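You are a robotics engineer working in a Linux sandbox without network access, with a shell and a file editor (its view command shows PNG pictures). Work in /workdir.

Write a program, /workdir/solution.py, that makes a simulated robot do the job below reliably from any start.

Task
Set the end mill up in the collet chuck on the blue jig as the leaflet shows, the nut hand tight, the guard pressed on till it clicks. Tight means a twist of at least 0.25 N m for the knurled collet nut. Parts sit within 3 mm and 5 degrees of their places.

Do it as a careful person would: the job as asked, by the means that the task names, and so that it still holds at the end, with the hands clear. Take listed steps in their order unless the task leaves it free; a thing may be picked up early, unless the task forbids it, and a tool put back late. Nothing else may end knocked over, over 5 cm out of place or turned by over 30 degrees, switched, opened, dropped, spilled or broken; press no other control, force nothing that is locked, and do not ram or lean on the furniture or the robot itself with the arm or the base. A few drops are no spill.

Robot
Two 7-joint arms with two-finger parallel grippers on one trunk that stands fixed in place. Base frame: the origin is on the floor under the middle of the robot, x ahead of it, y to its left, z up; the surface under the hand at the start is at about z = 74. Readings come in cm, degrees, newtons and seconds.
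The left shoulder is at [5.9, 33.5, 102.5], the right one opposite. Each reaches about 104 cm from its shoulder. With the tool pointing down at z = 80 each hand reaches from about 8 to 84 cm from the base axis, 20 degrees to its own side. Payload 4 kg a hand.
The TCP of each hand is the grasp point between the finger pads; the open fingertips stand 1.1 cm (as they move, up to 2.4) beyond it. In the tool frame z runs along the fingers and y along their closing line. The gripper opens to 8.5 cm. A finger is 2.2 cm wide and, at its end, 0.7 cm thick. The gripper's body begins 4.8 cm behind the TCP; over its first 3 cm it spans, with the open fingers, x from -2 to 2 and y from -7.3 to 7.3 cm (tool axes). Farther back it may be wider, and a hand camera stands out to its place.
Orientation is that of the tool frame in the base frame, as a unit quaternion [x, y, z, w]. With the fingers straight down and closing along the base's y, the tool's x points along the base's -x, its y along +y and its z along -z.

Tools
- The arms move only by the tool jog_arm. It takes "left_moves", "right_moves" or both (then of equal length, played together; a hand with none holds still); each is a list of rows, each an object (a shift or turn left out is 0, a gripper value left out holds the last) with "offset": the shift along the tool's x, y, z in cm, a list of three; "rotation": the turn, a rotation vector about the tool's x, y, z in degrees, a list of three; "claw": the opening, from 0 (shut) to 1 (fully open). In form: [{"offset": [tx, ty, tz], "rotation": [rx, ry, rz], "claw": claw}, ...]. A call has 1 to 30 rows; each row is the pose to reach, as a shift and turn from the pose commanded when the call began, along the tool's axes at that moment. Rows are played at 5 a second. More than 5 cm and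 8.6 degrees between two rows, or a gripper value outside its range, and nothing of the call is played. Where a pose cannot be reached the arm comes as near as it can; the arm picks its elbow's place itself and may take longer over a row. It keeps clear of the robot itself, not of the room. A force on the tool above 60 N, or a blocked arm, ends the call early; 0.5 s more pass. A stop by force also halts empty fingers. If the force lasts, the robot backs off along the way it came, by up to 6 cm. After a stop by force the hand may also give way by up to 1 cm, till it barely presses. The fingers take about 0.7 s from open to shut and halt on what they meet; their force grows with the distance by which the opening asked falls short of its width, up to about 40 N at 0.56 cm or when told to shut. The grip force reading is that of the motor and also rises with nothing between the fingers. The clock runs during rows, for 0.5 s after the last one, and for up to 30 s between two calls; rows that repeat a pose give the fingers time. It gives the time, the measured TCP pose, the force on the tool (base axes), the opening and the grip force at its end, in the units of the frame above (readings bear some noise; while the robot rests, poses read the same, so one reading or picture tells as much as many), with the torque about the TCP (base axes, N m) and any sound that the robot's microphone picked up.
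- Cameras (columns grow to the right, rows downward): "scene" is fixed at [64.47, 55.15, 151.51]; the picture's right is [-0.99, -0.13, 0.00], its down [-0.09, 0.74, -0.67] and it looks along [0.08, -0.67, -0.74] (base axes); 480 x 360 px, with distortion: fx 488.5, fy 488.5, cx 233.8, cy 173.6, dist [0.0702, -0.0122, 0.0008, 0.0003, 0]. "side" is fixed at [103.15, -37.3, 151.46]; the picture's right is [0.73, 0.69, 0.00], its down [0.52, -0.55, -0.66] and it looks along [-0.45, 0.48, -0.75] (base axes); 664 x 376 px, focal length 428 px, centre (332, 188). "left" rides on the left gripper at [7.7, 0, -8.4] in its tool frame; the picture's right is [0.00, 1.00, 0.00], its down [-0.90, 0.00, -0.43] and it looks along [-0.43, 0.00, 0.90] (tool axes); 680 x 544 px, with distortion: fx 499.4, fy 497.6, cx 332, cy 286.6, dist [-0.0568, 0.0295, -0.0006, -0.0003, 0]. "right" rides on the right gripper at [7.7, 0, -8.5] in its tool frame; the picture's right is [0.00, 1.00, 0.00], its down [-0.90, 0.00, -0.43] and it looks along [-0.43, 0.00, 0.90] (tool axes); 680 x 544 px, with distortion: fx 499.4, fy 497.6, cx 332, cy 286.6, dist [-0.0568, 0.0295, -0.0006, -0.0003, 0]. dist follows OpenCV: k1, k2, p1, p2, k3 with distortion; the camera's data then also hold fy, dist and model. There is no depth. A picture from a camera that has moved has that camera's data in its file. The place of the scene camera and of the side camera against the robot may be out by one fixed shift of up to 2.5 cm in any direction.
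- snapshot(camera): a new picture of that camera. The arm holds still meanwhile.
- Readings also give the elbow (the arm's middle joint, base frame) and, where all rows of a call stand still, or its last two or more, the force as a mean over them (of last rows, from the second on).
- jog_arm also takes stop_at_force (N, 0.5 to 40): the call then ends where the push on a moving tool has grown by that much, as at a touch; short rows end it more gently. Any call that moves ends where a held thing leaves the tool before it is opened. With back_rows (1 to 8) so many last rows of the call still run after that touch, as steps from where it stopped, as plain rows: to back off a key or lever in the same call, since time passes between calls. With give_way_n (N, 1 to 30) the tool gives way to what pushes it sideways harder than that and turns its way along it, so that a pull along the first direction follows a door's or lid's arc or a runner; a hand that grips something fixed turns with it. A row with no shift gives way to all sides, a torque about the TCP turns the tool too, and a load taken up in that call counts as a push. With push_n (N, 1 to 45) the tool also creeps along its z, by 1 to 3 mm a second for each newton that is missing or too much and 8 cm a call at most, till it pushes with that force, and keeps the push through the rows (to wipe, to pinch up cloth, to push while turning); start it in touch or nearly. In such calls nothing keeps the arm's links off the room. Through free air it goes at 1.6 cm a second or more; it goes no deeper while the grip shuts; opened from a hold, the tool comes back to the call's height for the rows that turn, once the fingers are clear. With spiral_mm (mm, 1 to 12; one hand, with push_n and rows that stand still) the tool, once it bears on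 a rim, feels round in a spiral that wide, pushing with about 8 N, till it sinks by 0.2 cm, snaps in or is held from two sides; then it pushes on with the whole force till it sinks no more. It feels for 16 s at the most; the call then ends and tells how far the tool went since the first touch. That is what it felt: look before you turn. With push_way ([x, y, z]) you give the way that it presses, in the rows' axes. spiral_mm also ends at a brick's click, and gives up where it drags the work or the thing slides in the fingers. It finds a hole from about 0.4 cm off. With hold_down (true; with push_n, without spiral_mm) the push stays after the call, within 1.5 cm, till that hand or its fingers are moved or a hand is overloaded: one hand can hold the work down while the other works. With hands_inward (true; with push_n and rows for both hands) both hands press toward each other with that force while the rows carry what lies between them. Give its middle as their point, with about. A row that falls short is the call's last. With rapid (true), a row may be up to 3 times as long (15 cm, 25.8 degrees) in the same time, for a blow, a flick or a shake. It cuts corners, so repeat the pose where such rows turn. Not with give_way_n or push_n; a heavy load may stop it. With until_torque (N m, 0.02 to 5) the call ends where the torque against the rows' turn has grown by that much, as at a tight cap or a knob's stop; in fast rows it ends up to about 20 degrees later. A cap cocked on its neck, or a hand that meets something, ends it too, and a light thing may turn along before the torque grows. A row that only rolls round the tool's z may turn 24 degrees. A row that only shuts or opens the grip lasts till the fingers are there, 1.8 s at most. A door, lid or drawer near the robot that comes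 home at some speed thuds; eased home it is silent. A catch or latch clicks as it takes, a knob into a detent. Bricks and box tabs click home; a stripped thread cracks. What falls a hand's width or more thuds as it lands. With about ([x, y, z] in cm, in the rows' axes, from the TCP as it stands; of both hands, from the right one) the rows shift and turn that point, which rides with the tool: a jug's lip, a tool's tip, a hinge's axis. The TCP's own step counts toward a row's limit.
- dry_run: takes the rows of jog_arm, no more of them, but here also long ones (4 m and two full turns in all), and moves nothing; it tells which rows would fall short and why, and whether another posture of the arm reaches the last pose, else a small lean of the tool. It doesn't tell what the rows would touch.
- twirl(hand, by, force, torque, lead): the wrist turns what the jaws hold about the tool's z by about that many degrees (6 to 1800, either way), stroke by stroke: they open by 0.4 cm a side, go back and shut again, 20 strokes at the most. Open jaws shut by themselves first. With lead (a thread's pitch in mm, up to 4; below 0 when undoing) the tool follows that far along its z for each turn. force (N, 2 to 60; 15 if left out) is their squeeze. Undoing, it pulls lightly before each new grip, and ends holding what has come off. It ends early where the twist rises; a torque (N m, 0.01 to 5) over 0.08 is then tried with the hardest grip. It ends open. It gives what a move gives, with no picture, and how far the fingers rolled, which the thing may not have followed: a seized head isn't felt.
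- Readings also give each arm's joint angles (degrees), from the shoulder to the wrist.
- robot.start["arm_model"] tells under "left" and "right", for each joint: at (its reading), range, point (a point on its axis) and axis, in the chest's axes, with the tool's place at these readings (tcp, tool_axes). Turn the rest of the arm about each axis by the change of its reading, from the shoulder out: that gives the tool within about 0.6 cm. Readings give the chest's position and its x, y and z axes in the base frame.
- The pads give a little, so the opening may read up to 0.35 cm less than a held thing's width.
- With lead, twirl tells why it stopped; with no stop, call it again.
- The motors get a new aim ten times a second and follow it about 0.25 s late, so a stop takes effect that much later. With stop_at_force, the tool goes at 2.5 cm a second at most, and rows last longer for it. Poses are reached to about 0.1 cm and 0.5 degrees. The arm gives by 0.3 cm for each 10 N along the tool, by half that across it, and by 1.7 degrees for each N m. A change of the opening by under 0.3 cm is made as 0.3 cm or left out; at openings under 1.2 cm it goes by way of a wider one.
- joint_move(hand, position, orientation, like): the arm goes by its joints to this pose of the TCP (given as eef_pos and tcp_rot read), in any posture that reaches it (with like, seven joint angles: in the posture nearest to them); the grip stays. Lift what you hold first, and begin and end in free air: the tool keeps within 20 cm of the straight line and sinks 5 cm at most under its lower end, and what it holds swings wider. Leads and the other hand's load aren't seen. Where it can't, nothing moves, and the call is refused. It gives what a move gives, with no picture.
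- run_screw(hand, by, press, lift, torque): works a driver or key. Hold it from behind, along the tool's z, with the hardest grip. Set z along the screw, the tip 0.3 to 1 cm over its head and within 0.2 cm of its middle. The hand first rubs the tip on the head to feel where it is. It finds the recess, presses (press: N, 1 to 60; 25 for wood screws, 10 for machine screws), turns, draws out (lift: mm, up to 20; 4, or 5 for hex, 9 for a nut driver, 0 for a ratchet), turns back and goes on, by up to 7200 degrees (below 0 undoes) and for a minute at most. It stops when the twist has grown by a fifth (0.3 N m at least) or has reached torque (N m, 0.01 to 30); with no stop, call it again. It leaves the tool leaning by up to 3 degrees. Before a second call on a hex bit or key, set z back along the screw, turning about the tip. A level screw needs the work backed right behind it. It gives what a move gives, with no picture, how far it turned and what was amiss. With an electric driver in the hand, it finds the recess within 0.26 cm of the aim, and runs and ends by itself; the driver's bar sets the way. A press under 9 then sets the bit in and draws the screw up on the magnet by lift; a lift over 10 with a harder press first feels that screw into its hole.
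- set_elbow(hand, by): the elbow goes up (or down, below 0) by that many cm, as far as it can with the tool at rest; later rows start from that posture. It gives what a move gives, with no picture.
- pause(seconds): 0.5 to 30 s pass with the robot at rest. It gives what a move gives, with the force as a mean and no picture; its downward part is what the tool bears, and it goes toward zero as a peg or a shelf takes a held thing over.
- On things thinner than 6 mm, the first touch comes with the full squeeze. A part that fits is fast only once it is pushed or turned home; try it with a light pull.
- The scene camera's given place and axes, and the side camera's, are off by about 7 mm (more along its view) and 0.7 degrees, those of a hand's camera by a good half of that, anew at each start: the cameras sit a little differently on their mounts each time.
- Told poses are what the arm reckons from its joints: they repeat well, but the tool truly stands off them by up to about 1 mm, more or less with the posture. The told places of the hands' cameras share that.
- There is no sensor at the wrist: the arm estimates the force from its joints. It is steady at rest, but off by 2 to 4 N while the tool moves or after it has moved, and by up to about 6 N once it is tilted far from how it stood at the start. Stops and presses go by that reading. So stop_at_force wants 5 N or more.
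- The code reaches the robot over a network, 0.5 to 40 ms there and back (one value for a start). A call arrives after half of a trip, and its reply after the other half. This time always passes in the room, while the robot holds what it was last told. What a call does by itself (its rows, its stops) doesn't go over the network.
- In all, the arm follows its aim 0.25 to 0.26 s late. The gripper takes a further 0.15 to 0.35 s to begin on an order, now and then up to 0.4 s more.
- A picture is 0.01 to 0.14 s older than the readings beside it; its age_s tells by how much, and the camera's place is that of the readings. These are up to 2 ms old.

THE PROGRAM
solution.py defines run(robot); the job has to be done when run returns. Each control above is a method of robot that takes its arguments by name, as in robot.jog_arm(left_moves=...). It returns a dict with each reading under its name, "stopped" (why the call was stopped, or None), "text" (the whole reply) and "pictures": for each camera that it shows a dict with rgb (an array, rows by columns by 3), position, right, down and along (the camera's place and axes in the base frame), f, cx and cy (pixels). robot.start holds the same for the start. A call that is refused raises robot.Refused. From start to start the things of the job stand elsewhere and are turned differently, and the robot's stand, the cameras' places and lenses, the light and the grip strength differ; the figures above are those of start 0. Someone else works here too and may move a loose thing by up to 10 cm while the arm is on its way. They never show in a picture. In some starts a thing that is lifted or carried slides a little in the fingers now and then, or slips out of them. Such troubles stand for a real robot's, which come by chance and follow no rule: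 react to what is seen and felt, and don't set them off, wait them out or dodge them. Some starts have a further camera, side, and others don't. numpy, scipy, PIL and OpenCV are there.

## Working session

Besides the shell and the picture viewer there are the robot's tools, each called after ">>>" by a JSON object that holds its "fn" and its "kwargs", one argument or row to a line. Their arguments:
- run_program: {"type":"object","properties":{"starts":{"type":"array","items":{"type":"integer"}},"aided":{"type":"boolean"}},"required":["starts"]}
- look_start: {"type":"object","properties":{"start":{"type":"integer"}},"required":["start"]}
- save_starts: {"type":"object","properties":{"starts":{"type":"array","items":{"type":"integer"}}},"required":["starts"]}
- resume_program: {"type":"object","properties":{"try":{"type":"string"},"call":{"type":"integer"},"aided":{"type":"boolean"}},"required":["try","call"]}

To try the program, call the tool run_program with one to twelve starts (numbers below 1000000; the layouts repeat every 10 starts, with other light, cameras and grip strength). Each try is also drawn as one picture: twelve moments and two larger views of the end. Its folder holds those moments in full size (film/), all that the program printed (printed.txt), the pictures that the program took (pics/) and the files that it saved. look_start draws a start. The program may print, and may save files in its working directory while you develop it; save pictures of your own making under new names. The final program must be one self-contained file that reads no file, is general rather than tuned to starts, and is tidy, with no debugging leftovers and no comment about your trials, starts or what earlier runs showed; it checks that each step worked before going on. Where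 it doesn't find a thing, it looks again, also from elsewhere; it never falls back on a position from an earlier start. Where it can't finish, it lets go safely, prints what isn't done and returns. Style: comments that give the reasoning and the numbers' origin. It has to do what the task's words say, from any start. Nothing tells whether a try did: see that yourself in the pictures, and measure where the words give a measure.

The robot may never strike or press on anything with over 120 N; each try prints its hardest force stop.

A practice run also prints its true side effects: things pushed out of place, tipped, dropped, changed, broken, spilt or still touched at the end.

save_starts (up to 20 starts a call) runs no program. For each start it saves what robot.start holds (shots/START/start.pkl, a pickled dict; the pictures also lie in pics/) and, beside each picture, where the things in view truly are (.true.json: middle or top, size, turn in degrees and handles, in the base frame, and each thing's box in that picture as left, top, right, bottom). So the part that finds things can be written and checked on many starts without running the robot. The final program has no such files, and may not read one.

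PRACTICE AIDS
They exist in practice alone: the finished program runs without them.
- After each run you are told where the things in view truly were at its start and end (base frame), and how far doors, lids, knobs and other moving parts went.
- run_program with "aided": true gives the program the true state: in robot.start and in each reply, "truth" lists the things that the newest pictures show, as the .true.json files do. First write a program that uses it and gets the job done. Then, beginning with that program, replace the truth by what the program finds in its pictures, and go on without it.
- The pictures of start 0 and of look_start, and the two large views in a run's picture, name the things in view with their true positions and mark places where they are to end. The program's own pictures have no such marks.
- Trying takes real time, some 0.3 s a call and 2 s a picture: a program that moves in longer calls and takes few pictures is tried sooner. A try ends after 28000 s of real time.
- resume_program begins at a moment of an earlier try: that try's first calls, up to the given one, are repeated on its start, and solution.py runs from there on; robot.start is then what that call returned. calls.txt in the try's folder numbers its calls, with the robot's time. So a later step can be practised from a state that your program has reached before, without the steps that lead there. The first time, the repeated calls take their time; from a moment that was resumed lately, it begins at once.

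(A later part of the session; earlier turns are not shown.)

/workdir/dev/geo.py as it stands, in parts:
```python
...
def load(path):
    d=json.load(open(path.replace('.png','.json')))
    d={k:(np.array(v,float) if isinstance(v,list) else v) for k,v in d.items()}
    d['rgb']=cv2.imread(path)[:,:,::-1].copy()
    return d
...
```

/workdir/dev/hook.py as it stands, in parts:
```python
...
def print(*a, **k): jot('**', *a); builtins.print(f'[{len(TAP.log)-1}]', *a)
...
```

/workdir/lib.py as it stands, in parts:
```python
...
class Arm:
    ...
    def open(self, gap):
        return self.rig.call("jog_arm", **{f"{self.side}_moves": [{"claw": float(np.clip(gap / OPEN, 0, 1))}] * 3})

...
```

```bash
cd /workdir && sed -n 380,720p src/60_job.py
```

```text
            if free and (skin + shift)[:, 0].min() > TABLE_FRONT + 5:
                room = distances((jaws + shift).reshape(-1, 3), others).reshape(2, -1).min(0).max()
                # Room for the jaws counts most, and being near enough for the hand to come from any side;
                # then a short push, and along its axis, so that it does not roll on.
                far, rolling = max((skin + shift)[:, 0].mean() - 70, 0), abs(np.cross(unit(shift), axis)[2])
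                options.append((far - 6 * min(room, 2.5) + np.linalg.norm(shift) / 4 + 2 * rolling, shift))
        return [shift for _, shift in sorted(options, key=lambda option: option[0])]

    def pushes(self, part, shift):
        """The ways to push a part by a shift with the shut fingertips: their cost, the arm, its first and last pose."""
        body, tips, way = self.things[part.name], hand_shape(0).skin, unit(shift)
        skin = apply(body.pose, part.shape.skin)
        for heading, tilt, aside in itertools.product(range(0, 360, 30), (15, 35), steps(1, 1) * min(0.4 * part.width, 0.9)):
            axes = tool_axes(heading, tilt)
            first = frame(skin.mean(0) + aside * np.cross(UP, way) - finger_reach(0) * axes[:, 2], axes)
            first = shifted(first, (skin[:, 2].min() + 0.3 - apply(first, tips)[:, 2].min()) * UP)
            while distances(apply(first, tips), [body]).min() < 0.4:
                first = shifted(first, -0.3 * way)
            if any(np.linalg.norm((pose - first)[:3, 3]) < 1.5 for pose in self.shunned):
                continue
            arm = self.rig.left if first[1, 3] > 0 else self.rig.right
            stops = [shifted(first, share * (shift + 0.5 * way)) for share in (0, 0.33, 0.67, 1)]
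            costs = list(itertools.takewhile(np.isfinite, (self.awkwardness(arm, part, stop, shut=True) for stop in stops)))
            if len(costs) == len(stops):
                yield max(costs) + 3 * abs(aside) + tilt / 5, arm, first, stops[-1]

    # ----------------------------------------------------------------------- picking

    def nudge(self, part):
        """Pushes a part that the jaws can't get round out into the open, to be looked for afresh."""
        pushes = next(filter(None, (list(self.pushes(part, shift)) for shift in self.openings(part))), None)
        self.forget(part.name)
        self.racked.discard(part.name)
        if not pushes:
            raise Trouble(f"there is no room to take the {part.name}")
        _, arm, first, last = min(pushes, key=lambda push: push[0])
        note(part.name, "nudge", first, last)
        self.go(arm, shifted(first, 14 * UP))
        arm.open(0)
        self.shunned.append(first)      # if it has to be pushed again, then from another place
        for pose in (first, last):
            if arm.move(pose, 0.5, stop_at_force=TOUCH)["stopped"]:
                break
        self.last_seen[part.name] = arm.pose
        arm.move(shifted(arm.pose, 0.5 * unit(first[:3, 3] - last[:3, 3])))

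    def pick(self, part, plan):
        """Takes the part; gives the pose that it is bound for."""
        _, arm, grip, _ = plan
        self.go(arm.other, self.post(arm.other))
        view = self.look_from(arm, shifted(grip, max(12, TABLE + 17 - grip[2, 3]) * UP))
        self.take_stock(view)
        self.measure(view, part, 1.5 if part.name in self.racked else 0.5)
        plan = self.plan(part)
        if plan is None:
            raise Trouble(f"there is less room round the {part.name} than it seemed")
        _, arm, grip, goal = plan
        before = self.things[part.name].pose
        held = inverse(grip) @ before
        # The fingers stop a little over its highest point for a last look: someone may have moved it.
        over = max(apply(before, part.shape.skin)[:, 2].max() + 2 - apply(grip, hand_shape(part.width).skin)[:, 2].min(), 3)
        arm.open(part.width + PLAY)
        self.go(arm, shifted(grip, max(over, arm.pose[2, 3] - grip[2, 3]) * UP))
        arm.move(shifted(grip, over * UP), 1, stop_at_force=TOUCH)
        self.measure(arm.look(), part, 0.4)
        grip = shifted(grip, (self.things[part.name].pose - before)[:3, 3] * (1, 1, 0))
        arm.move(shifted(grip, (over - 1) * UP))
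        arm.move(grip, step=0.4, stop_at_force=TOUCH)
        self.forget(part.name)
        self.racked.discard(part.name)
        if apart(arm.pose, grip)[0] > 0.5:
            self.shunned.append(grip)
            raise Trouble(f"the hand touched something on its way to the {part.name}")
        arm.open(0)
        note(part.name, "gap", arm.gap)
        if abs(arm.gap - part.width) > 0.35:
            arm.open(part.width + PLAY)
            self.shunned.append(grip)
            raise Trouble(f"the jaws missed the {part.name}")
        self.load = Load(arm, part, held, arm.pose)
        if before[2, 2] < 0.9:      # held off its middle it may swing down, so it is turned only where there is room for that
            arm.move(shifted(arm.pose, (TABLE + 14 + part.length - arm.pose[2, 3]) * UP), 2)
            self.check_hold()
        return goal

    def check_hold(self):
        if self.load and self.load.arm.gap < self.load.part.width - 0.45:
            (arm, part, _, _), self.load = self.load, None
            self.last_seen[part.name] = arm.pose
            note(part.name, "slipped", arm.pose)
            raise Trouble(f"the {part.name} slipped out of the fingers")

    # ----------------------------------------------------------------------- placing

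    def let_go(self):
        (arm, part, _, _), self.load = self.load, None
        arm.open(part.width + PLAY)
        self.last_seen[part.name] = arm.pose

    def lower(self, *way):
        """Lowers what is held through some poses till it bears; gives how far it is then above the last one."""
        arm, part, held, _ = self.load
        for pose in way:
            if arm.move(pose @ inverse(held), 0.25, stop_at_force=TOUCH)["stopped"]:
                break
        self.check_hold()
        note(part.name, "lowered", arm.pose @ held, "to go", (arm.pose @ held - way[-1])[:3, 3], arm.read("ft_force"))
        # Higher than the keys, which stand 1 cm, it is on a rim. The narrowest mouth, the collet's,
        # takes the mill from 0.13 cm off, which is about as well as it is seen; so it feels round.
        if (arm.pose @ held - way[-1])[2, 3] > 1.15:
            arm.play([arm.pose] * 3, push_n=TOUCH, spiral_mm=4, push_way=(-arm.pose[2, :3]).tolist())
            self.check_hold()
            note(part.name, "felt", arm.pose @ held, "to go", (arm.pose @ held - way[-1])[:3, 3], arm.read("ft_force"))
        return (arm.pose @ held - way[-1])[2, 3]

    def set_down(self, pose):
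        self.carry(shifted(pose, (self.load.part.length + 1) * UP))
        self.lower(pose)
        self.let_go()

    def lay_down(self, goal):
        _, part, held, _ = self.load
        skin = np.vstack([part.shape.skin, apply(inverse(held), hand_shape(part.width).skin)])
        self.set_down(shifted(goal, (TABLE + 0.15 - apply(goal, skin)[:, 2].min()) * UP))
        self.laid[part.name] += 1

    def put_back(self):
        """Takes a part that is still in the fingers back to where it came from."""
        if self.load:
            self.rig.call("pause", seconds=0.5)
            self.check_hold()
            arm, part, held, origin = self.load
            home = self.last_seen[part.name]
            # If it has swung too far to be set down as it was, the hand at least goes back as it came.
            self.set_down(home if np.isfinite(self.awkwardness(arm, part, home @ inverse(held))) else origin @ held)

    def chuck_views(self, arm, hiding):
        """Both hands' views of the chuck, each set right by the jig in it."""
        return [register(each.look(), self.things["jig"], self.others("jig") + hiding) for each in (arm, arm.other)]

    def sight(self):
        """Measures how the part lies in the fingers, where it may have slid or swung."""
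        arm, part, held, _ = self.load
        views = self.chuck_views(arm, [Body(part.shape, arm.pose @ held)])
        tool, others = views[0].hands[0].pose, self.others()
        # The flat jaws keep its axis in the plane between them.
        held = turned(held, swing_to(held[:3, 2], held[:3, 2] * (1, 0, 1)), pads(part))
        pose = tool @ shifted(held, (0, -held[1, 3], 0))
        across, axis = np.cross(tool[:3, 1], pose[:3, 2]), pose[:3, 2]
        about = frame(apply(tool, pads(part)), np.column_stack([across, tool[:3, 1], axis]))
        for swing, slide in ((12, 1.2), (60, 2.4)):
            poses = [turned(pose, turn * tool[:3, 1], about[:3, 3]) for turn in steps(swing, 1.5)]
            found, _ = search(views, part.shape, poses, grid((axis, slide, 0.1), (across, slide / 2, 0.1)), others)
            found, score = refine(views, Body(part.shape, respin(views[0], part.shape, found, others, 12)), others,
                                  [0.3, 0.04, 0.3, 0.3, 3, 0.01], about)
            note(part.name, "held", score, found, apply(found, -part.length * UP), "expected", apply(pose, -part.length * UP))
            if score > max(part.least, 0.35):
                self.load = self.load._replace(held=inverse(arm.pose) @ found)
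                return
        raise Trouble(f"the {part.name} is not to be made out in the fingers")

    def line_up(self, seat):
        """Brings what is held upright over the chuck by sight; gives the seat to go for."""
        arm, part, _, _ = self.load

        def cost(pose, watched):
            return self.awkwardness(arm, part, shifted(pose, 0.7 * UP) @ inverse(self.load.held), watched)

        for _ in range(6):
            self.carry(hover(part, seat))
            self.go(arm.other, self.post(arm.other))
            self.check_hold()
            self.sight()
            if not np.isfinite(cost(seat, False)):      # it has swung: the hand has to come from another side
                _, _, seat = min(self.seatings(part), key=lambda seating: seating[0] + cost(seating[2], True))
            if not np.isfinite(cost(seat, False)):
                break
            distance, angle = apart(arm.pose @ self.load.held, hover(part, seat))
            if distance < 0.4 and angle < 4:
                return seat
        raise Trouble(f"the {part.name} hangs askew in the fingers")

    def find_keys(self, end, short):
        """Tries the holder at other turns, as its slots take the keys only within 1.5 degrees; leaves it at the best."""
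        def lower_at(spin):
            spun = end @ frame(axes=rotation(spin * UP))
            self.load.arm.move(shifted(spun, 1.6 * UP) @ inverse(self.load.held))
            return self.lower(spun)

        shorts = {0: short}
        for spin in (2.5, -2.5, 5, -5):
            shorts[spin] = lower_at(spin)
            if shorts[spin] < HOME:
                return
        lower_at(min(shorts, key=shorts.get))

    def insert(self, seat):
        """Carries what is held over the chuck and lowers it in."""
        arm, part, _, _ = self.load
        for _ in range(8):
            seat = self.line_up(seat)
            # The collet goes in deeper than the fingers can follow; it drops the rest.
            end = shifted(seat, (0.7 if part.name == "collet" else -0.1) * UP)
            # The way halts just before the mouth and the seat, so that the arm meets them on its aim.
            short = self.lower(shifted(hover(part, seat), -1.5 * UP), shifted(end, 1.6 * UP), end)
            on_keys = part.name == "holder" and HOME <= short < 1.6
            if on_keys:
                self.find_keys(end, short)
            if on_keys or short < HOME:
                return self.let_go()
            arm.move(shifted(arm.pose, (hover(part, seat)[2, 3] - end[2, 3] - short) * UP), 1.5)
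        self.shunned.append(arm.pose)
        raise Trouble(f"the {part.name} does not go in")

    def inspect(self, arm, part, sunk=0.0, over=0.28):
        """Looks for the part in the chuck from two sides, notes it if it is there, and tells whether it sits right."""
        seat = shifted(self.seat(part), -sunk * UP)
        self.go(arm, viewpoint(seat[:3, 3] - UP, 21, tool_axes(-25 * arm.outward, 55)))
        self.go(arm.other, self.post(arm.other))
        arm.open(OPEN)
        pose, score = self.fit(self.chuck_views(arm, [Body(part.shape, seat)]), part, seat, 0.4, (-0.6, 4))
        off = pose[:3, 3] - seat[:3, 3]
        note(part.name, "inspected", score, pose, off)
        if score < part.least:
            return False
        self.things[part.name] = Body(part.shape, pose)
        # The task allows 0.3 cm and 5 degrees. Sideways, a part that is down is held by its bore.
        right = -0.28 < off[2] < over and pose[2, 2] > np.cos(np.radians(4))
        if right and part.name not in self.placed:
            self.placed.append(part.name)
        return right

    def install(self, part):
        plan = self.plan(part)
        if plan is None:
            return self.nudge(part)
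        goal = self.pick(part, plan)
        arm = self.load.arm
        if goal[2, 2] < 0.9:
            return self.lay_down(goal)
        self.insert(goal)
        if not self.inspect(arm, part):
            raise Trouble(f"the {part.name} does not sit right")

    def tighten(self, nut):
        """Screws the nut down in quarter turns about its own axis, till it resists."""
        arm, seat = self.rig.right, shifted(self.seat(nut), -0.3 * UP)
        gone = firm = 0

        def grip(heading, sink=0.0):
            return shifted(frame(seat[:3, 3]) @ grip_on(nut, heading, 28), -sink * UP)

        self.go(arm.other, self.post(arm.other))
        self.go(arm, shifted(grip(30), 9 * UP))
        arm.open(nut.width + 1.4)
        if arm.move(grip(30), 0.5, stop_at_force=TOUCH)["stopped"]:
            raise Trouble("the hand touched something on its way to the nut")
        # It is down after three turns: twelve strokes. A weak grip may then slip without the twist
        # being felt; the pads hold about 0.02 N m for each newton, so from 13 N on that is tight too.
        for _ in range(24):
            arm.move(grip(75))
            arm.open(0)
            squeeze = float(arm.read("gripper_force"))
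            if abs(arm.gap - nut.width) > 0.35 or squeeze < 13:
                arm.open(nut.width + 1.4)
                raise Trouble("the jaws do not hold the nut")
            # The twist is estimated from the joints, to within 0.25 N m; so twice the twist needed
            # is asked for, if the grip is up to that. The thread draws 0.15 cm in a turn.
            reply = arm.play([grip(75 - turn, 0.15 * turn / 360) for turn in range(6, 91, 6)],
                             until_torque=np.clip(squeeze / 65, 0.35, 0.5))
            gone += 75 - heading_of(arm.pose[:3, 2])
            firm += gone > 1080 and "torque" in (reply["stopped"] or "")
            note("stroke", gone, bool(reply["stopped"]), heading_of(arm.pose[:3, 2]), arm.read("moment")[2], arm.gap, squeeze, arm.read("ft_force"))
            arm.open(nut.width + 1.4)
            if firm == 3:
                break
        arm.move(grip(30))
        # Its thread has drawn it down by 0.45 cm, or it has only jammed on top.
        self.tight = self.inspect(arm, nut, 0.45, 0.15)
        if not self.tight:
            raise Trouble("the nut has not come tight")
        self.rig.clicks = 0             # the next one is the guard's

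    def press(self, guard):
        """Presses on the guard with the shut fingertips, harder each time, till it clicks."""
        arm, top, axes = self.rig.right, self.things["guard"].pose[:3, 3], tool_axes(25, 25)
        touch = frame(top - axes @ (-0.8, 0, finger_reach(0)), axes)        # the tips' lower edge on its middle
        self.go(arm, shifted(touch, 3 * UP))
        arm.open(0)
        for force in (20, 27, 34):      # push fits take 6 to 30 N
            arm.move(shifted(touch, 0.6 * UP))
            arm.move(shifted(touch, -1.8 * UP), 0.15, stop_at_force=force)
            note("guard", "pressed", arm.pose[:3, 3] - touch[:3, 3], arm.read("ft_force"))
            if self.rig.clicks:
                break
        arm.move(shifted(touch, 3 * UP))
        self.clicked = self.inspect(arm, guard) and self.rig.clicks > 0
        if not self.clicked:
            raise Trouble("the guard has not clicked home")

    def steps_left(self):
        """What is still to do, in the leaflet's order: each step in words, how often it may fail, and the means to it."""
        if not self.calibrated:
            yield "find the jig", 3, self.get_bearings
        for part in PARTS:
            if part.name not in self.things:
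                yield f"find the {part.name}", 4, functools.partial(self.locate, part)
            if part.name not in self.placed:
                yield f"put the {part.name} in place", 12, functools.partial(self.install, part)
            if part.name == "nut" and not self.tight:
                yield "tighten the nut", 4, functools.partial(self.tighten, part)
            if part.name == "guard" and not self.clicked:
                yield "press the guard on", 3, functools.partial(self.press, part)


def attempt(words, *acts):
    """Does the acts in turn; tells whether they worked out, and prints why if not."""
    try:
        for act in acts:
            act()
    except (Trouble, ValueError, LookupError) as trouble:       # a fit to a picture that shows nothing fails so
        note("" if isinstance(trouble, Trouble) else __import__("traceback").format_exc())
        print(f"To {words}: {trouble}.")
        return False
    return True


def run(robot):
    job, setbacks = Job(robot), Counter()
    for _ in range(80):                 # without a mishap it takes eight steps
        words, patience, act = next(job.steps_left(), (None, 0, None))
        if setbacks[words] >= patience:
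            break
        setbacks[words] += not attempt(words, job.put_back, act)
    attempt("put down what is held", job.put_back)
    if job.load:
        job.let_go()
    for arm in job.rig.arms:
        attempt("clear the hands", functools.partial(job.park, arm))
    left = [words for words, _, _ in job.steps_left()]
    print("Not done: " + ", ".join(left) + "." if left else "Done.")
```

```bash
cd /workdir && cat src/40_vision.py
```

```text
# --------------------------------------------------------------------------- seeing

class View:
    """One picture, freed of distortion, with its camera's pose and the hands that stand in it."""

    def __init__(self, picture, side, hands):
        self.lens = np.array([[picture["f"], 0, picture["cx"]],
                              [0, picture.get("fy", picture["f"]), picture["cy"]], [0, 0, 1.0]])
        rgb = np.asarray(picture["rgb"], np.float32)
        self.size = np.array(rgb.shape[1::-1])
        maps = cv2.initUndistortRectifyMap(self.lens, np.array(picture.get("dist", np.zeros(5)), float),
                                           None, self.lens, rgb.shape[1::-1], cv2.CV_32FC1)
        self.rgb = np.clip(cv2.remap(rgb, *maps, cv2.INTER_CUBIC, borderMode=cv2.BORDER_REPLICATE), 0, 255)
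        axes = np.column_stack([picture["right"], picture["down"], picture["along"]])
        self.told = frame(picture["position"], Rotation.from_matrix(axes).as_matrix())
        self.pose, self.side = self.told, side
        # The camera's reading is finer than the tool's, so the own hand is placed from it.
        self.hands = [Body(hands[0].shape, self.told @ inverse(CAMERA)), hands[1]]

        # Edges as the colour structure tensor: its trace is the squared contrast, and the complex
        # number (xx - yy) + 2i xy carries twice the edge's direction. Neither depends on which side
        # is the brighter one, which on shiny metal changes with the view.
        smooth = cv2.GaussianBlur(np.sqrt(self.rgb + 20), (0, 0), 1.0)
        dy, dx = np.gradient(smooth, axis=(0, 1))
        self.contrast = (dx * dx + dy * dy).sum(2)
        self.doubled = ((dx + 1j * dy) ** 2).sum(2).astype(np.complex64)
        # The median stands for the camera's grain and the wood's figure; an edge has to beat both.
        self.edginess = self.doubled / (self.contrast + 9 * np.median(self.contrast))

    def project(self, points, pose=None):
        """Pixels of points of the base frame, as complex numbers: column + i row."""
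        local = apply(inverse(self.pose if pose is None else pose), points) @ self.lens.T
        return (local[..., 0] + 1j * local[..., 1]) / np.maximum(local[..., 2], 0.1)

    def point_at(self, pixels, height):
        """Where the rays through these pixels reach a height."""
        pixels = np.asarray(pixels)
        rays = np.stack([pixels.real, pixels.imag, np.ones(pixels.shape)], -1)
        rays = rays @ (self.pose[:3, :3] @ np.linalg.inv(self.lens)).T
        return self.pose[:3, 3] + rays * ((height - self.pose[2, 3]) / rays[..., 2:])

    def contains(self, pixels, margin=4):
        return ((pixels.real > margin) & (pixels.real < self.size[0] - margin - 1)
                & (pixels.imag > margin) & (pixels.imag < self.size[1] - margin - 1))

    def outline(self, body, others):
        """The body's visible edge points (base frame), their normals and their lengths in the picture."""
        eye = self.pose[:3, 3]
        points, onward = body.shape.outline(apply(inverse(body.pose), eye))
        points, onward = apply(body.pose, points), onward @ body.pose[:3, :3].T
        seen = self.contains(self.project(points)) & (points[:, 2] > TABLE - 0.3)
        seen[seen] = ~hidden(points[seen], eye, [body, *others, *self.hands])
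        points, onward = points[seen], onward[seen]
        along = self.project(points + onward / 2) - self.project(points - onward / 2)
        # Rings seen edge-on cover each other; a square of 3 pixels holds 5 pixels of outline at most.
        _, square = np.unique(np.round(self.project(points) / 3), return_inverse=True)
        crowding = np.maximum(np.bincount(square, abs(along)) / 5, 1)[square]
        return points, 1j * along / (abs(along) + 1e-9), abs(along) / crowding

    def agreement(self, pixels, normals):
        """1 where a clear edge with that normal runs through the pixel, 0 on plain ground, -1 across an edge."""
        columns = np.clip(np.rint(pixels.real).astype(int), 0, self.size[0] - 1)
        rows = np.clip(np.rint(pixels.imag).astype(int), 0, self.size[1] - 1)
        return (self.edginess[rows, columns] * np.conj(normals) ** 2).real * self.contains(pixels, 1)

    def without(self, bodies):
        """A copy in which the hands, the outlines of these bodies and all that is tall of them are rubbed out."""
        coarse = np.add.outer(1j * np.arange(3, self.size[1], 6), np.arange(3, self.size[0], 6))
        known = hidden(self.point_at(coarse.ravel(), TABLE + 2.8), self.pose[:3, 3], self.hands + bodies)
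        known = cv2.resize(known.reshape(coarse.shape).astype(np.uint8), tuple(self.size))
        for body in bodies:
            pixels = self.project(self.outline(body, bodies)[0])
            known[pixels.imag.astype(int), pixels.real.astype(int)] = 1
        view = copy.copy(self)
        view.edginess = self.edginess * (cv2.dilate(known, np.ones((5, 5), np.uint8)) == 0)
        return view

    def matches(self, body, others, reach):
        """Pairs each outline point with the nearest clear edge within reach pixels along its normal."""
        points, normals, lengths = self.outline(body, others)
        offsets = steps(reach + 0.5, 0.5)
        probes = self.project(points)[:, None] + normals[:, None] * offsets
        where = [probes.imag, probes.real]
        strength = np.sqrt(np.maximum(0, map_coordinates(self.contrast, where, order=1) + (
            map_coordinates(self.doubled, where, order=1) * np.conj(normals[:, None]) ** 2).real))
        before, here, after = strength[:, :-2], strength[:, 1:-1], strength[:, 2:]
        merit = np.maximum(self.agreement(probes[:, 1:-1], normals[:, None]), 0) * (here >= before) * (here > after)
        best = np.arange(len(points)), (merit * np.exp(-(offsets[1:-1] / reach) ** 2)).argmax(1)
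        peak = 0.25 * (before - after)[best] / np.minimum((before - 2 * here + after)[best], -1e-9)
        found = probes[:, 1:-1][best] + normals * np.clip(peak, -0.5, 0.5)
        return Matches(apply(inverse(body.pose), points), found, normals, merit[best] ** 2 * lengths / 3)


class Matches(namedtuple("Matches", "points pixels normals weights")):
    def misses(self, view, pose, camera=None):
        """How many pixels the outline of a body at this pose lies off the edges found."""
        return ((view.project(apply(pose, self.points), camera) - self.pixels) * np.conj(self.normals)).real


def settle(misses, weights, change, stiffness):
    """Gauss-Newton on the misses, with a pull of the unknowns toward zero.

    Misses well over 0.7 px lose their weight (Cauchy), so a wrongly paired edge hardly counts.
    """
    nudges = 1e-3 * np.eye(len(change))
    off = misses(change)
    slopes = np.array([misses(change + nudge) - off for nudge in nudges]) * 1e3
    for softness in (4, 2, 1, 0.7, 0.7, 0.7):
        pull = slopes * weights / (1 + (off / softness) ** 2)
        change = change - np.linalg.solve(pull @ slopes.T + stiffness * np.eye(len(change)),
                                          pull @ off + stiffness * change)
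        off = misses(change)
    return change


def scores(views, body, others, shifts=np.zeros((1, 3))):
    """The mean agreement along the body's outline in the views, for each shift of the body."""
    total, length = np.zeros(len(shifts)), 30.0     # the head start keeps scraps of outline from scoring
    for view in views:
        points, normals, lengths = view.outline(body, others)
        total += view.agreement(view.project(points + shifts[:, None]), normals) @ lengths
        length += lengths.sum()
    return total / length


def search(views, shape, poses, shifts, others):
    """The best of the poses, each tried at all the shifts, and its score."""
    table = np.array([scores(views, Body(shape, pose), others, shifts) for pose in poses])
    which, shift = np.unravel_index(table.argmax(), table.shape)
    return shifted(poses[which], shifts[shift]), table.max()


def refine(views, body, others, slack, about=None):
    """Fits the body's pose to the edges next to its outline; gives the pose and its score.

    slack: how far the body may be expected to shift along and turn about three axes: those of
    the frame about, else those of the base frame through the body's origin.
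    """
    start, slack = body.pose, np.array(slack, float)
    about = frame(start[:3, 3]) if about is None else about

    def posed(change):
        change = change * slack
        return about @ frame(change[:3], rotation(change[3:])) @ inverse(about) @ start

    change = np.zeros(6)
    for reach in (4, 3, 2):
        pairs = [view.matches(Body(body.shape, posed(change)), others, reach) for view in views]
        change = settle(lambda x: np.concatenate([found.misses(view, posed(x)) for view, found in zip(views, pairs)]),
                        np.concatenate([found.weights for found in pairs]), change, 1)
    return posed(change), scores(views, Body(body.shape, posed(change)), others)[0]


def fit_on_table(views, body, others, reach=0.5):
    """The best fit of a thing that rests on the table, within reach of where it is thought to be."""
    middle = apply(body.pose, body.shape.middle)
    step = np.degrees(0.12 / body.shape.radius)
    poses = [turned(body.pose, turn * UP, middle) for turn in steps(2 * step, step)]
    pose, _ = search(views, body.shape, poses, grid((level(0), reach, 0.1), (level(90), reach, 0.1)), others)
    return refine(views, Body(body.shape, pose), others, [0.3, 0.3, 0.05, 0.01, 0.01, 3], frame(middle))


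def sweep(view, shape, rest, period, others, count, place=(0, 0), reach=np.inf):
    """Looks over the table, or over what is within reach of a place, for a thing; gives the likeliest poses.

    rest is its pose on the table at the origin; period is the turn after which it looks the same.
    Its outline from above is slid over a plan of the picture's edges, at each heading in turn.
    """
    points, onward = shape.outline(apply(inverse(rest), 200 * UP))
    points, onward = apply(rest, points), onward @ rest[:3, :3].T @ [1, 1j, 0]
    seen = ~hidden(points, 200 * UP, [Body(shape, rest)])
    height = np.median(points[seen, 2])
    seen &= abs(points[:, 2] - height) < 1.2            # edges at other heights shift with the view
    points, onward = points[seen] @ [1, 1j, 0], onward[seen]

    step = max(0.12, shape.radius / 35)
    plan = np.add.outer(1j * np.arange(-30, 30, step), np.arange(-27, 27, step)) + view.pose[:3, 3] @ [1, 1j, 0]
    pixels = view.project(np.stack([plan.real, plan.imag, np.full(plan.shape, height)], -1))
    along_y, along_x = np.gradient(pixels)
    blur = 0.4 * np.median(abs(along_x))
    edges = view.without(others).edginess
    edges = sum(factor * cv2.remap(cv2.GaussianBlur(half, (0, 0), blur), pixels.real.astype(np.float32),
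                                   pixels.imag.astype(np.float32), cv2.INTER_LINEAR)
                for factor, half in ((1, edges.real), (1j, edges.imag)))
    slope = np.conj(np.sqrt(edges))                     # the edges' directions, from the picture into the plan
    edges = abs(edges) * np.exp(2j * np.angle((slope * along_x).real + 1j * (slope * along_y).real))
    edges = (edges * (plan.real > TABLE_FRONT)).astype(np.complex64)

    half = int(abs(points).max() / step) + 2
    best, best_heading = np.zeros(plan.shape), np.zeros(plan.shape)
    for heading in np.arange(0, period, np.degrees(2 / half)):
        turn = np.exp(1j * np.radians(heading))
        cells = np.rint(points * turn / step) + half * (1 + 1j)
        stencil = np.zeros((2 * half + 1,) * 2, np.complex64)
        np.add.at(stencil, (cells.imag.astype(int), cells.real.astype(int)), (1j * turn * onward) ** 2 / (abs(onward) + 1e-9))
        stencil /= np.maximum(abs(stencil) / step, 1)   # rings seen edge-on cover each other; they count once
        total = cv2.filter2D(edges.real, -1, stencil.real) + cv2.filter2D(edges.imag, -1, stencil.imag)
        best_heading[total > best] = heading
        best = np.maximum(best, total)

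    poses = []
    best[abs(plan - complex(*place)) > reach] = 0
    while len(poses) < count and best.any():
        cell = np.unravel_index(best.argmax(), best.shape)
        poses.append(frame((plan[cell].real, plan[cell].imag, 0), rotation(best_heading[cell] * UP)) @ rest)
        best[abs(plan - plan[cell]) < 0.6 * shape.radius] = 0
    return poses


def credible(view, shape, fits, others):
    """The fits (pose, score) that can be true, the best first.

    A scrap at the picture's rim fits any corner, and two things can't be in one place, but for
    an end that dips into one of the block's holes.
    """
    def possible(skin):
        return (view.contains(view.project(skin)).mean() > 0.85 and skin[:, 2].min() > TABLE - 0.35
                and (distances(skin, others) < -0.25).mean() < 0.15)

    return sorted((fit for fit in fits if possible(apply(fit[0], shape.skin))), key=lambda fit: -fit[1])


def distinct(shape, fits):
    """The fits, the best first, without those that only echo a better one close by."""
    kept = []
    for pose, score in sorted(fits, key=lambda fit: -fit[1]):
        middle = apply(pose, shape.middle)
        if all(np.linalg.norm(middle - apply(other, shape.middle)) > 0.7 * shape.radius for other, _ in kept):
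            kept.append((pose, score))
    return kept


def resting(shape, tilt):
    """The pose of a shape on the table, its middle over the origin and its axis tilted from upright toward x."""
    axes = rotation([0, tilt, 0])
    return frame(np.r_[-(axes @ shape.middle)[:2], TABLE - (shape.skin @ axes[2]).min()], axes)


def flipped(shape, pose):
    """The pose with the ends changed round."""
    return turned(pose, 180 * pose[:3, 1], apply(pose, shape.middle))


def respin(view, shape, pose, others, reach=90):
    """The holder's pose, turned about its axis so that its slots fit; the other parts are round.

    The view has to be from above: from the side, a shift of 0.1 cm looks like a turn of 3 degrees.
    """
    if shape is not HOLDER:
        return pose
    spun, _ = search([view], shape, [pose @ frame(axes=rotation(spin * UP)) for spin in steps(reach, 2)], grid(), others)
    spun, _ = refine([view], Body(shape, spun), others, [0.1, 0.1, 0.02, 0.01, 0.01, 3], spun)
    return pose @ frame(axes=rotation(turn_of(pose[:3, :3].T @ spun[:3, :3]) * UP))


def fit_standing(views, shape, place, reach, others):
    """The fits within reach of a place of a part that stands on either end: on the table, a plate or the block."""
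    feet = grid((level(0), reach, 0.15), (level(90), reach, 0.15)) + np.r_[place, TABLE]
    for height in (0.8, 1.08, 2.6):                 # felt for a little under their tops, which are known to 0.15 cm
        feet[distances(feet * (1, 1, 0) + (TABLE + 0.85 * height) * UP, others) < 0, 2] = TABLE + height
    feet = feet[distances(feet + UP, others) > 0.4] - np.r_[place, TABLE]
    if not len(feet):
        return []
    bare = [view.without(others) for view in views]
    poses = [search(bare, shape, [shifted(resting(shape, tilt), np.r_[place, 0])], feet, [])[0] for tilt in (0, 180)]
    return [fit_on_table(views, Body(shape, pose), others, 0.1) for pose in poses]


def fit_propped(views, shape, poses, shifts, others):
    """The best fit of a part that leans on something: coarsely among the poses and shifts, then finely."""
    pose, _ = search(views, shape, poses, shifts, others)
    step = np.degrees(0.12 / shape.radius)
    poses = [turned(pose, turn, apply(pose, shape.middle)) for turn in grid(*((axis, 2 * step, step) for axis in pose[:3, :2].T))]
    pose, _ = search(views, shape, poses, grid(*((axis, 0.3, 0.1) for axis in np.eye(3))), others)
    pose, score = refine(views, Body(shape, respin(views[0], shape, pose, others)), others,
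                         [0.2, 0.2, 0.2, 3, 3, 3], frame(apply(pose, shape.middle)))
    return pose, score - 0.04                       # with more freedom to fit, it has to fit better


def fit_lying(views, shape, pose, others):
    """The fits of a part that shows at this pose in the first view: flat on the table, or on or against something."""
    pose, score = fit_on_table([views[0].without(others)], Body(shape, pose), [])
    if score < 0.2:                                 # no better than bare wood
        return []
    fits = [fit_on_table(views, Body(shape, respin(views[0], shape, pose, others)), others, 0.2)]
    if distances(apply(pose, shape.skin), others).min() < 1.5:
        middle = apply(pose, shape.middle)
        ray, side = unit(views[0].pose[:3, 3] - middle), unit(np.cross(UP, pose[:3, 2]))
        poses = [shifted(turned(pose, tilt * side, middle), 3.6 * ray) for tilt in steps(45, 5)]
        shifts = grid((ray, 1.8, 0.2), (np.cross(side, UP), shape.radius / 4, 0.2), (side, 0.2, 0.1)) - 1.8 * ray
        pose, score = fit_propped(views, shape, poses, shifts, others)
        if distances(apply(pose, shape.skin), others).min() < 0.35:
            fits.append((pose, score))
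    return fits


def fit_cocked(views, shape, pose, others):
    """The best fit of a part that is stuck aslant in the mouth of its hole; at pose it would stand in it."""
    foot = apply(pose, UP * shape.skin[:, 2].min())
    leans = [lean for lean in grid((level(0), 48, 8), (level(90), 48, 8)) if np.linalg.norm(lean) < 50]
    return fit_propped(views, shape, [shifted(turned(pose, lean, foot), UP) for lean in leans],
                       grid(*((axis, 0.8, 0.2) for axis in np.eye(3))), others)


def spot(views, shape, lying, place, reach, others):
    """The fits of a loose part near a place, however it has come to rest. The first view is from above."""
    fits = fit_standing(views, shape, place, reach, others)
    for pose in sweep(views[0], shape, resting(shape, lying), 180 if lying == 90 else 360, others, 9, place, 1.5 * reach):
        fits += fit_lying(views, shape, pose, others)
    return credible(views[0], shape, fits, others)


def flutes(views, pose):
    """How strongly the upper third of a mill at this pose is banded across.

    Its flutes give about 0.35, and 0.1 in a blurred picture; its shank or a straight edge about 0.03.
    """
    bands, lengths = [], []
    for view in views:
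        pixels = view.project(apply(pose, np.outer(np.linspace(-3, -0.3, 40), UP)))
        along = pixels[-1] - pixels[0]
        square, slanting = (view.agreement(pixels, along / abs(along) * turn) for turn in (1, 1j ** 0.5))
        bands.append(np.median(square + np.hypot(square, slanting)) / 2)
        lengths.append(abs(along))
    return np.average(bands, weights=lengths)


def register(view, body, others):
    """Shifts the view, with its hand, till a body whose pose is known lies on its edges in it.

    That takes out what the arm reckons wrongly in this posture, some 0.1 cm.
    """
    start, change = view.pose, np.zeros(3)
    for reach in (4, 2):
        found = view.matches(body, others, reach)
        change = settle(lambda x: found.misses(view, body.pose, shifted(start, 0.1 * x)), found.weights, change, 2)
        view.pose = shifted(start, 0.1 * change)
    view.hands[0] = Body(view.hands[0].shape, shifted(view.hands[0].pose, 0.1 * change))
    return view


def calibrate(views, jig):
    """Fits the jig's pose and each camera's seat on its hand to views that show the jig.

    A camera sits off its told place by the same amount in all views. Its own fingers, close by,
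    give its place; the jig, which stands still while it is seen from all sides, gives its aim.
    Returns the jig's pose and the seats by side.
    """
    sides = sorted({view.side for view in views})
    # The unknowns in units of their spread: the jig's place and heading; per camera 0.5 cm and
    # 0.5 degrees; per view 0.06 cm for what the arm reckons wrongly in that posture.
    spread = np.r_[1, 1, 0.3, 3, np.full(6 * len(sides), 0.5), np.full(3 * len(views), 0.06)]

    def unpack(change):
        placing, seats, errors = np.split(change * spread, [4, 4 + 6 * len(sides)])
        mounts = {side: frame(shift, rotation(turn)) for side, (shift, turn) in zip(sides, seats.reshape(-1, 2, 3))}
        return shifted(turned(jig, placing[3] * UP, jig[:3, 3]), placing[:3]), mounts, errors.reshape(-1, 3)

    def misses(change):
        pose, mounts, errors = unpack(change)
        return np.concatenate([found.misses(view, seen, view.told @ mounts[view.side])
                               for view, error, pair in zip(views, errors, pairs)
                               for found, seen in zip(pair, (shifted(pose, -error), view.hands[0].pose))])

    def shift_to(view, body, reach, step):
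        """How far from its pose, within reach cm, the body shows in the view; and its score there."""
        right, down, along = view.pose[:3, :3].T
        poses = [shifted(body.pose, depth * along) for depth in steps(reach, 3 * step)]
        pose, score = search([view], body.shape, poses, grid((right, reach, step), (down, reach, step)), [])
        return pose[:3, 3] - body.pose[:3, 3], score

    change = np.zeros(len(spread))
    for number, side in enumerate(sides):
        tries = [(view, *shift_to(view, view.hands[0], 1.3, 0.05)) for view in views if view.side == side]
        view, shift, _ = max(tries, key=lambda found: found[2])
        change[4 + 6 * number:][:3] = -shift @ view.pose[:3, :3] / 0.5
    for reach in (1.8, 0.2, 0):
        pose, mounts, errors = unpack(change)
        pairs = []
        for view, error in zip(views, errors):
            view.pose = view.told @ mounts[view.side]
            seen = shifted(pose, -error)
            seen = shifted(seen, shift_to(view, Body(JIG, seen), reach, 0.1)[0])
            pairs.append([view.matches(body, [], 3) for body in (Body(JIG, seen), view.hands[0])])
        change = settle(misses, np.concatenate([found.weights for pair in pairs for found in pair]), change, 2)
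    pose, mounts, errors = unpack(change)
    for view, error in zip(views, errors):
        view.pose = shifted(view.told @ mounts[view.side], error)
    return pose, mounts
```

```bash
cd /workdir && ls runs | tail -30; cat dev/elb.py; cat dev/hook.py; cat dev/x_bias.py; cat dev/x_drop2.py; cat /tmp/n4.py; cat /tmp/n3.py
```

```text
029_start21
030_start23
031_start24
031_start25
031_start26
031_start27
031_start28
031_start29
031_start30
031_start31
031_start32
031_start33
032_start34
032_start35
032_start36
032_start37
032_start38
032_start39
032_start40
032_start41
032_start42
032_start43
032_start44
032_start45
033_start41
034_start41
034_start44
034_start46
034_start47
034_start48
import sys,pickle,glob,numpy as np
np.set_printoptions(suppress=True,precision=1,linewidth=200)
for f in sorted(sum([glob.glob(a+'/log.pkl') for a in sys.argv[1:]],[])):
    L=pickle.load(open(f,'rb')); R=[(i,n,r) for i,(n,kw,r) in enumerate(L) if 'right_elbow' in r]
    out=f.split('/')[1]
    for s,sg in (('right',-1),('left',1)):
        y=np.array([sg*r[s+'_elbow'][1] for _,_,r in R]); k=y.argmax(); j6=np.array([r[s+'_joint angles'][5] for _,_,r in R])
        out+=f" | {s} max {y.max():.1f} (call {R[k][0]}) n>47: {(y>47).sum():3d} min {y.min():.1f} j6min {j6.min():.0f} (call {R[j6.argmin()][0]})"
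    print(out, 'LEANT' if any('leant' in r.get('text','') for _,_,r in R) else '')

# ---- development hook (not part of the final program)
import pickle, traceback
np.set_printoptions(suppress=True, precision=2, linewidth=200)
import builtins
_NOTES = open('notes.txt', 'w')
def jot(*a, **k): builtins.print(*a, file=_NOTES, flush=True)
def print(*a, **k): jot('**', *a); builtins.print(f'[{len(TAP.log)-1}]', *a)
class Tap:
    def __init__(s, robot):
        s._r = robot; s.Refused = robot.Refused; s.start = robot.start; s.log = [('start', {}, robot.start)]; s.truth = {}; s.states = {}
        s._t(robot.start)
    def _t(s, rep):
        T = rep.get('truth')
        if T:
            for t in (T['things'] if isinstance(T, dict) else T): s.truth[t['name'].split()[-1]] = t
    def __getattr__(s, name):
        def f(**kw):
            try: rep = getattr(s._r, name)(**kw)
            except s.Refused as e:
                s.log.append((name, kw, {'refused': str(e)})); jot('   >> REFUSED', name, e); raise
            s.log.append((name, kw, rep)); s._t(rep); s.states[len(s.log)-1] = state()
            extra = [l.split('; the commanded')[0] for l in rep['text'].split('\n') if l and not l.startswith(('left_', 'right_', 'time_s', 'chest', 'left joints', 'right joints', 'stops so far'))]
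            if extra and name != 'snapshot': jot('   >>', len(s.log) - 1, extra)
            return rep
        return f
    def save(s):
        out = []
        for n, kw, rep in s.log:
            rep = dict(rep)
            if n == 'snapshot' or n == 'start':
                rep['pictures'] = {k: dict(v, rgb=cv2.imencode('.png', np.asarray(v['rgb']))[1]) for k, v in rep['pictures'].items()}
            out.append((n, kw, rep))
        pickle.dump(out, open('log.pkl', 'wb')); pickle.dump(s.states, open('states.pkl', 'wb'))
import time as _time
_t0 = _time.time()
def note(*w):
    def f(x):
        if isinstance(x, np.ndarray) and x.shape == (4, 4):
            return f"@{x[:3,3]} yaw {heading_of(x[:3,0]):.1f} axis {np.degrees(x[:2,2]).round(1) if x[2,2] > .9 else x[:3,2]}"
        return f"{x:.2f}" if isinstance(x, (float, np.floating)) else str(x)
    T = [TAP.truth[k] for k in w[:2] if isinstance(k, str) and k in TAP.truth]
    jot(f"[{len(TAP.log)-1} {_time.time()-_t0:.0f}s]", *map(f, w), *[f"  T {t['centre']} {t['yaw']} {t['tilt']} {t['foot_top_z']}" for t in T], flush=True)
JOB = None
_init = Job.__init__
def _new(self, robot):
    global JOB
    _init(self, robot); JOB = self
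    if globals().get('RESUME'): restore(self, *RESUME)
Job.__init__ = _new
def state():
    if JOB is None: return None
    d = {k: (v.copy() if hasattr(v, 'copy') else v) for k, v in JOB.__dict__.items() if k not in ('rig', 'things', 'load') and not callable(v)}
    return d, {k: b.pose for k, b in JOB.things.items()}, [a.mount for a in JOB.rig.arms]
def restore(job, n, call):
    import glob
    d, things, mounts = pickle.load(open(f'/workdir/runs/{n}/states.pkl', 'rb'))[call]
    job.__dict__.update(d); job.things = {k: Body(globals()[k.upper()], p) for k, p in things.items()}
    for a, m in zip(job.rig.arms, mounts): a.mount = m
_run = run
def run(robot):
    global TAP
    if 'arm_model' not in robot.start: robot.start['arm_model'] = pickle.load(open('/workdir/shots/0/start.pkl', 'rb'))['arm_model']
    TAP = Tap(robot)
    if 'left_eef_pos' not in robot.start: TAP.start = dict(robot.pause(seconds=0.5), arm_model=robot.start['arm_model'])
    try: _run(TAP)
    finally: TAP.save()
# every part's first lowering is aimed 0.2-0.3 off; the mill and the collet are put back once
_lower = Job.lower
BIASED=set(); RNG=np.random.default_rng()
def _blower(self,*way):
    name=self.load.part.name
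    if len(way)==3 and name not in BIASED:
        BIASED.add(name); off=RNG.uniform(.2,.33)*level(RNG.uniform(0,360))*(name!='holder'); note(name,'BIAS',off)
        way=[shifted(p,off) for p in way]
    return _lower(self,*way)
Job.lower=_blower
_insert=Job.insert
BACK=set(globals().get('SPARE',()))
def _binsert(self,seat):
    name=self.load.part.name
    if name not in BACK:
        BACK.add(name); self.line_up(seat); raise Trouble('TEST put back')
    return _insert(self,seat)
Job.insert=_binsert
_carry = Job.carry
DROPPED=set(globals().get('SPARE',()))
def _dropcarry(self, pose):
    arm,part,held,_=self.load
    if part.name not in DROPPED:
        DROPPED.add(part.name); tool=pose@inverse(held)
        rng=np.random.default_rng(int(abs(TAP.log[0][2]['left_eef_pos'][0]*1000+TAP.log[0][2]['right_eef_pos'][1]*100))+len(DROPPED))
        lift=rng.uniform(max(part.length*.9+1,5),21); share=rng.uniform(0,.55)*(lift>12) or rng.uniform(0,.15)
        up=shifted(arm.pose,UP*lift); arm.move(up); self.check_hold()
        arm.move(between(up,frame(np.r_[tool[:2,3],up[2,3]],tool[:3,:3]),share)); self.check_hold()
        arm.open(part.width+1.5); arm.open(0); note(part.name,'DROPPED',lift,share)
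        self.check_hold()
    return _carry(self, pose)
Job.carry=_dropcarry
from dv import *
L,job=jobat('runs/034_start46',443); P=PARTS[4]
pose=frame((80.58,.92,74.87),rotation(swing_to(UP,unit(np.array([-.11,-.99,0])))))
job.things['guard']=Body(GUARD,pose); print(list(job.things),job.placed)
ops=job.openings(P); print(len(ops),ops[:8])
tips=hand_shape(0).skin
for arm in job.rig.arms:
  for heading in range(-120,121,30):
    row=[]
    for tilt in (15,25,35,45,55):
      for under in (False,True):
        axes=tool_axes(heading,tilt,under); first=frame(np.array([81,6 if arm.side=='left' else -1,74.5])-finger_reach(0)*axes[:,2],axes)
        pts=np.vstack([apply(shifted(first,r*UP),tips) for r in (0,2,5,9,14,19)])
        row.append(f"{arm.strain(first):.0f}/{arm.strain(shifted(first,(94-first[2,3])*UP)):.0f}/{distances(pts,job.others('guard')).min():.1f}")
    print(arm.side,heading,*[f'{x:14s}' for x in row])
from dv import *
import lib
lib.note=lambda *w: print('   ',*[f"@{x[:3,3]} {x[:3,2]}" if getattr(x,'shape',0)==(4,4) else (round(x,2) if isinstance(x,float) else x) for x in w])
def place(P,c,ax):
    ax=unit(np.array(ax,float)); return frame((c[0],c[1],0),rotation(heading_of(ax)*UP))@resting(P.shape,P.lying)
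for run,call,k,c,ax in (('runs/029_start21',275,2,(79.2,-12.2),(.96,.29,0)),('runs/029_start21',275,2,(75.05,-10.5),(.96,.28,0)),('runs/029_start21',275,2,(72.8,-8.24),(.94,.35,0)),('runs/029_start21',170,1,(77.42,-20.17),(-.41,.91,0)),('runs/029_start21',170,1,(72.53,-13.24),(-.78,.62,0)),('runs/028_start23',193,2,(85.6,-23.9),(.46,.89,0))):
    L,job=jobat(run,call); job.shunned=[]; P=PARTS[k]; job.things[P.name]=Body(P.shape,place(P,c,ax)); print(run,P.name,c)
    t=time.time(); p=job.plan(P); print('plan t',time.time()-t)
    if p is None:
        t=time.time(); kk=0
        for n,sh in enumerate(job.openings(P)):
            R=sorted(job.pushes(P,sh),key=lambda p:p[0])
            for c,a,f,l in R[:2]: print(n,round(time.time()-t),round(c,1),a.side,f[:3,3],f[:3,2],(l-f)[:3,3],apply(f,(0,0,2.5)))
            kk+=bool(R)
            if kk>1: break
```

```bash
cd /workdir && cat > /tmp/blk.py <<'EOF'
import pickle,glob,re,collections
c=collections.Counter()
for p in sorted(glob.glob('runs/*/log.pkl')):
    try: log=pickle.load(open(p,'rb'))
    except Exception as e: continue
    for i,e in enumerate(log):
        r=e[2] if isinstance(e,(tuple,list)) and len(e)>2 else e
        if not isinstance(r,dict): continue
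        s=r.get('stopped')
        if s:
            k=re.sub(r'[-\d.]+','#',s)[:110]
            c[k]+=1
            if 'blocked' in s: print(p,i,e[0] if isinstance(e,(tuple,list)) else '',s, r.get('left_eef_pos'),r.get('right_eef_pos'),r.get('left_elbow'),r.get('right_elbow'))
for k,v in c.most_common(): print(v,k)
EOF
timeout 500 python3 /tmp/blk.py
```

```text
runs/025_start3/log.pkl 9 jog_arm stopped in row 12 (right hand): the arm was blocked; the commanded pose is now the measured one [70.77, 14.55, 97.65] [72.92, 1.88, 97.26] [37.7, 43.8, 127.99] [37.8, -25.21, 128.9]
runs/025_start3/log.pkl 27 jog_arm stopped in row 12 (right hand): the arm was blocked; the commanded pose is now the measured one [66.23, 12.84, 97.63] [72.87, 1.93, 97.26] [29.7, 40.2, 136.49] [38.1, -25.21, 128.51]
runs/025_start3/log.pkl 44 jog_arm stopped in row 12 (right hand): the arm was blocked; the commanded pose is now the measured one [66.23, 12.84, 97.63] [72.87, 1.87, 97.25] [29.7, 40.2, 136.49] [37.9, -25.2, 128.7]
runs/034_start44/log.pkl 219 jog_arm stopped in row 5 (right hand): the arm was blocked (upper arm on something outside); the commanded pose is now the measured one [66.15, 12.58, 97.82] [52.9, -14.91, 86.5] [29.9, 42.2, 135.91] [30.21, -54.11, 129.69]
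runs/034_start44/log.pkl 220 jog_arm stopped in row 1 (right hand): the arm was blocked (upper arm on something outside); the commanded pose is now the measured one [66.24, 12.43, 97.96] [52.35, -16.11, 85.35] [29.91, 42.41, 135.78] [30.31, -53.11, 130.3]
171 stopped in row # (right hand): the torque grew by the amount asked; the commanded pose is now the measured one
72 stopped in row # (right hand): the force on the tool changed by as much as was asked; the commanded pose now l
30 stopped in row # (left hand): the force on the tool changed by as much as was asked; the commanded pose now li
16 stopped in row # (right hand): the held thing left the tool; the commanded pose is now the measured one
8 stopped in row # (right hand): it sank and bears again, or is held from two sides; the commanded pose is now t
3 stopped in row # (left hand): the held thing left the tool; the commanded pose is now the measured one
3 stopped in row # (right hand): the arm was blocked; the commanded pose is now the measured one
3 stopped (right hand): the held thing left the tool; the commanded pose is now the measured one
2 stopped in row # (right hand): the arm was blocked (upper arm on something outside); the commanded pose is now
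1 stopped in row # (left hand): it sank and bears again, or is held from two sides; the commanded pose is now th
```

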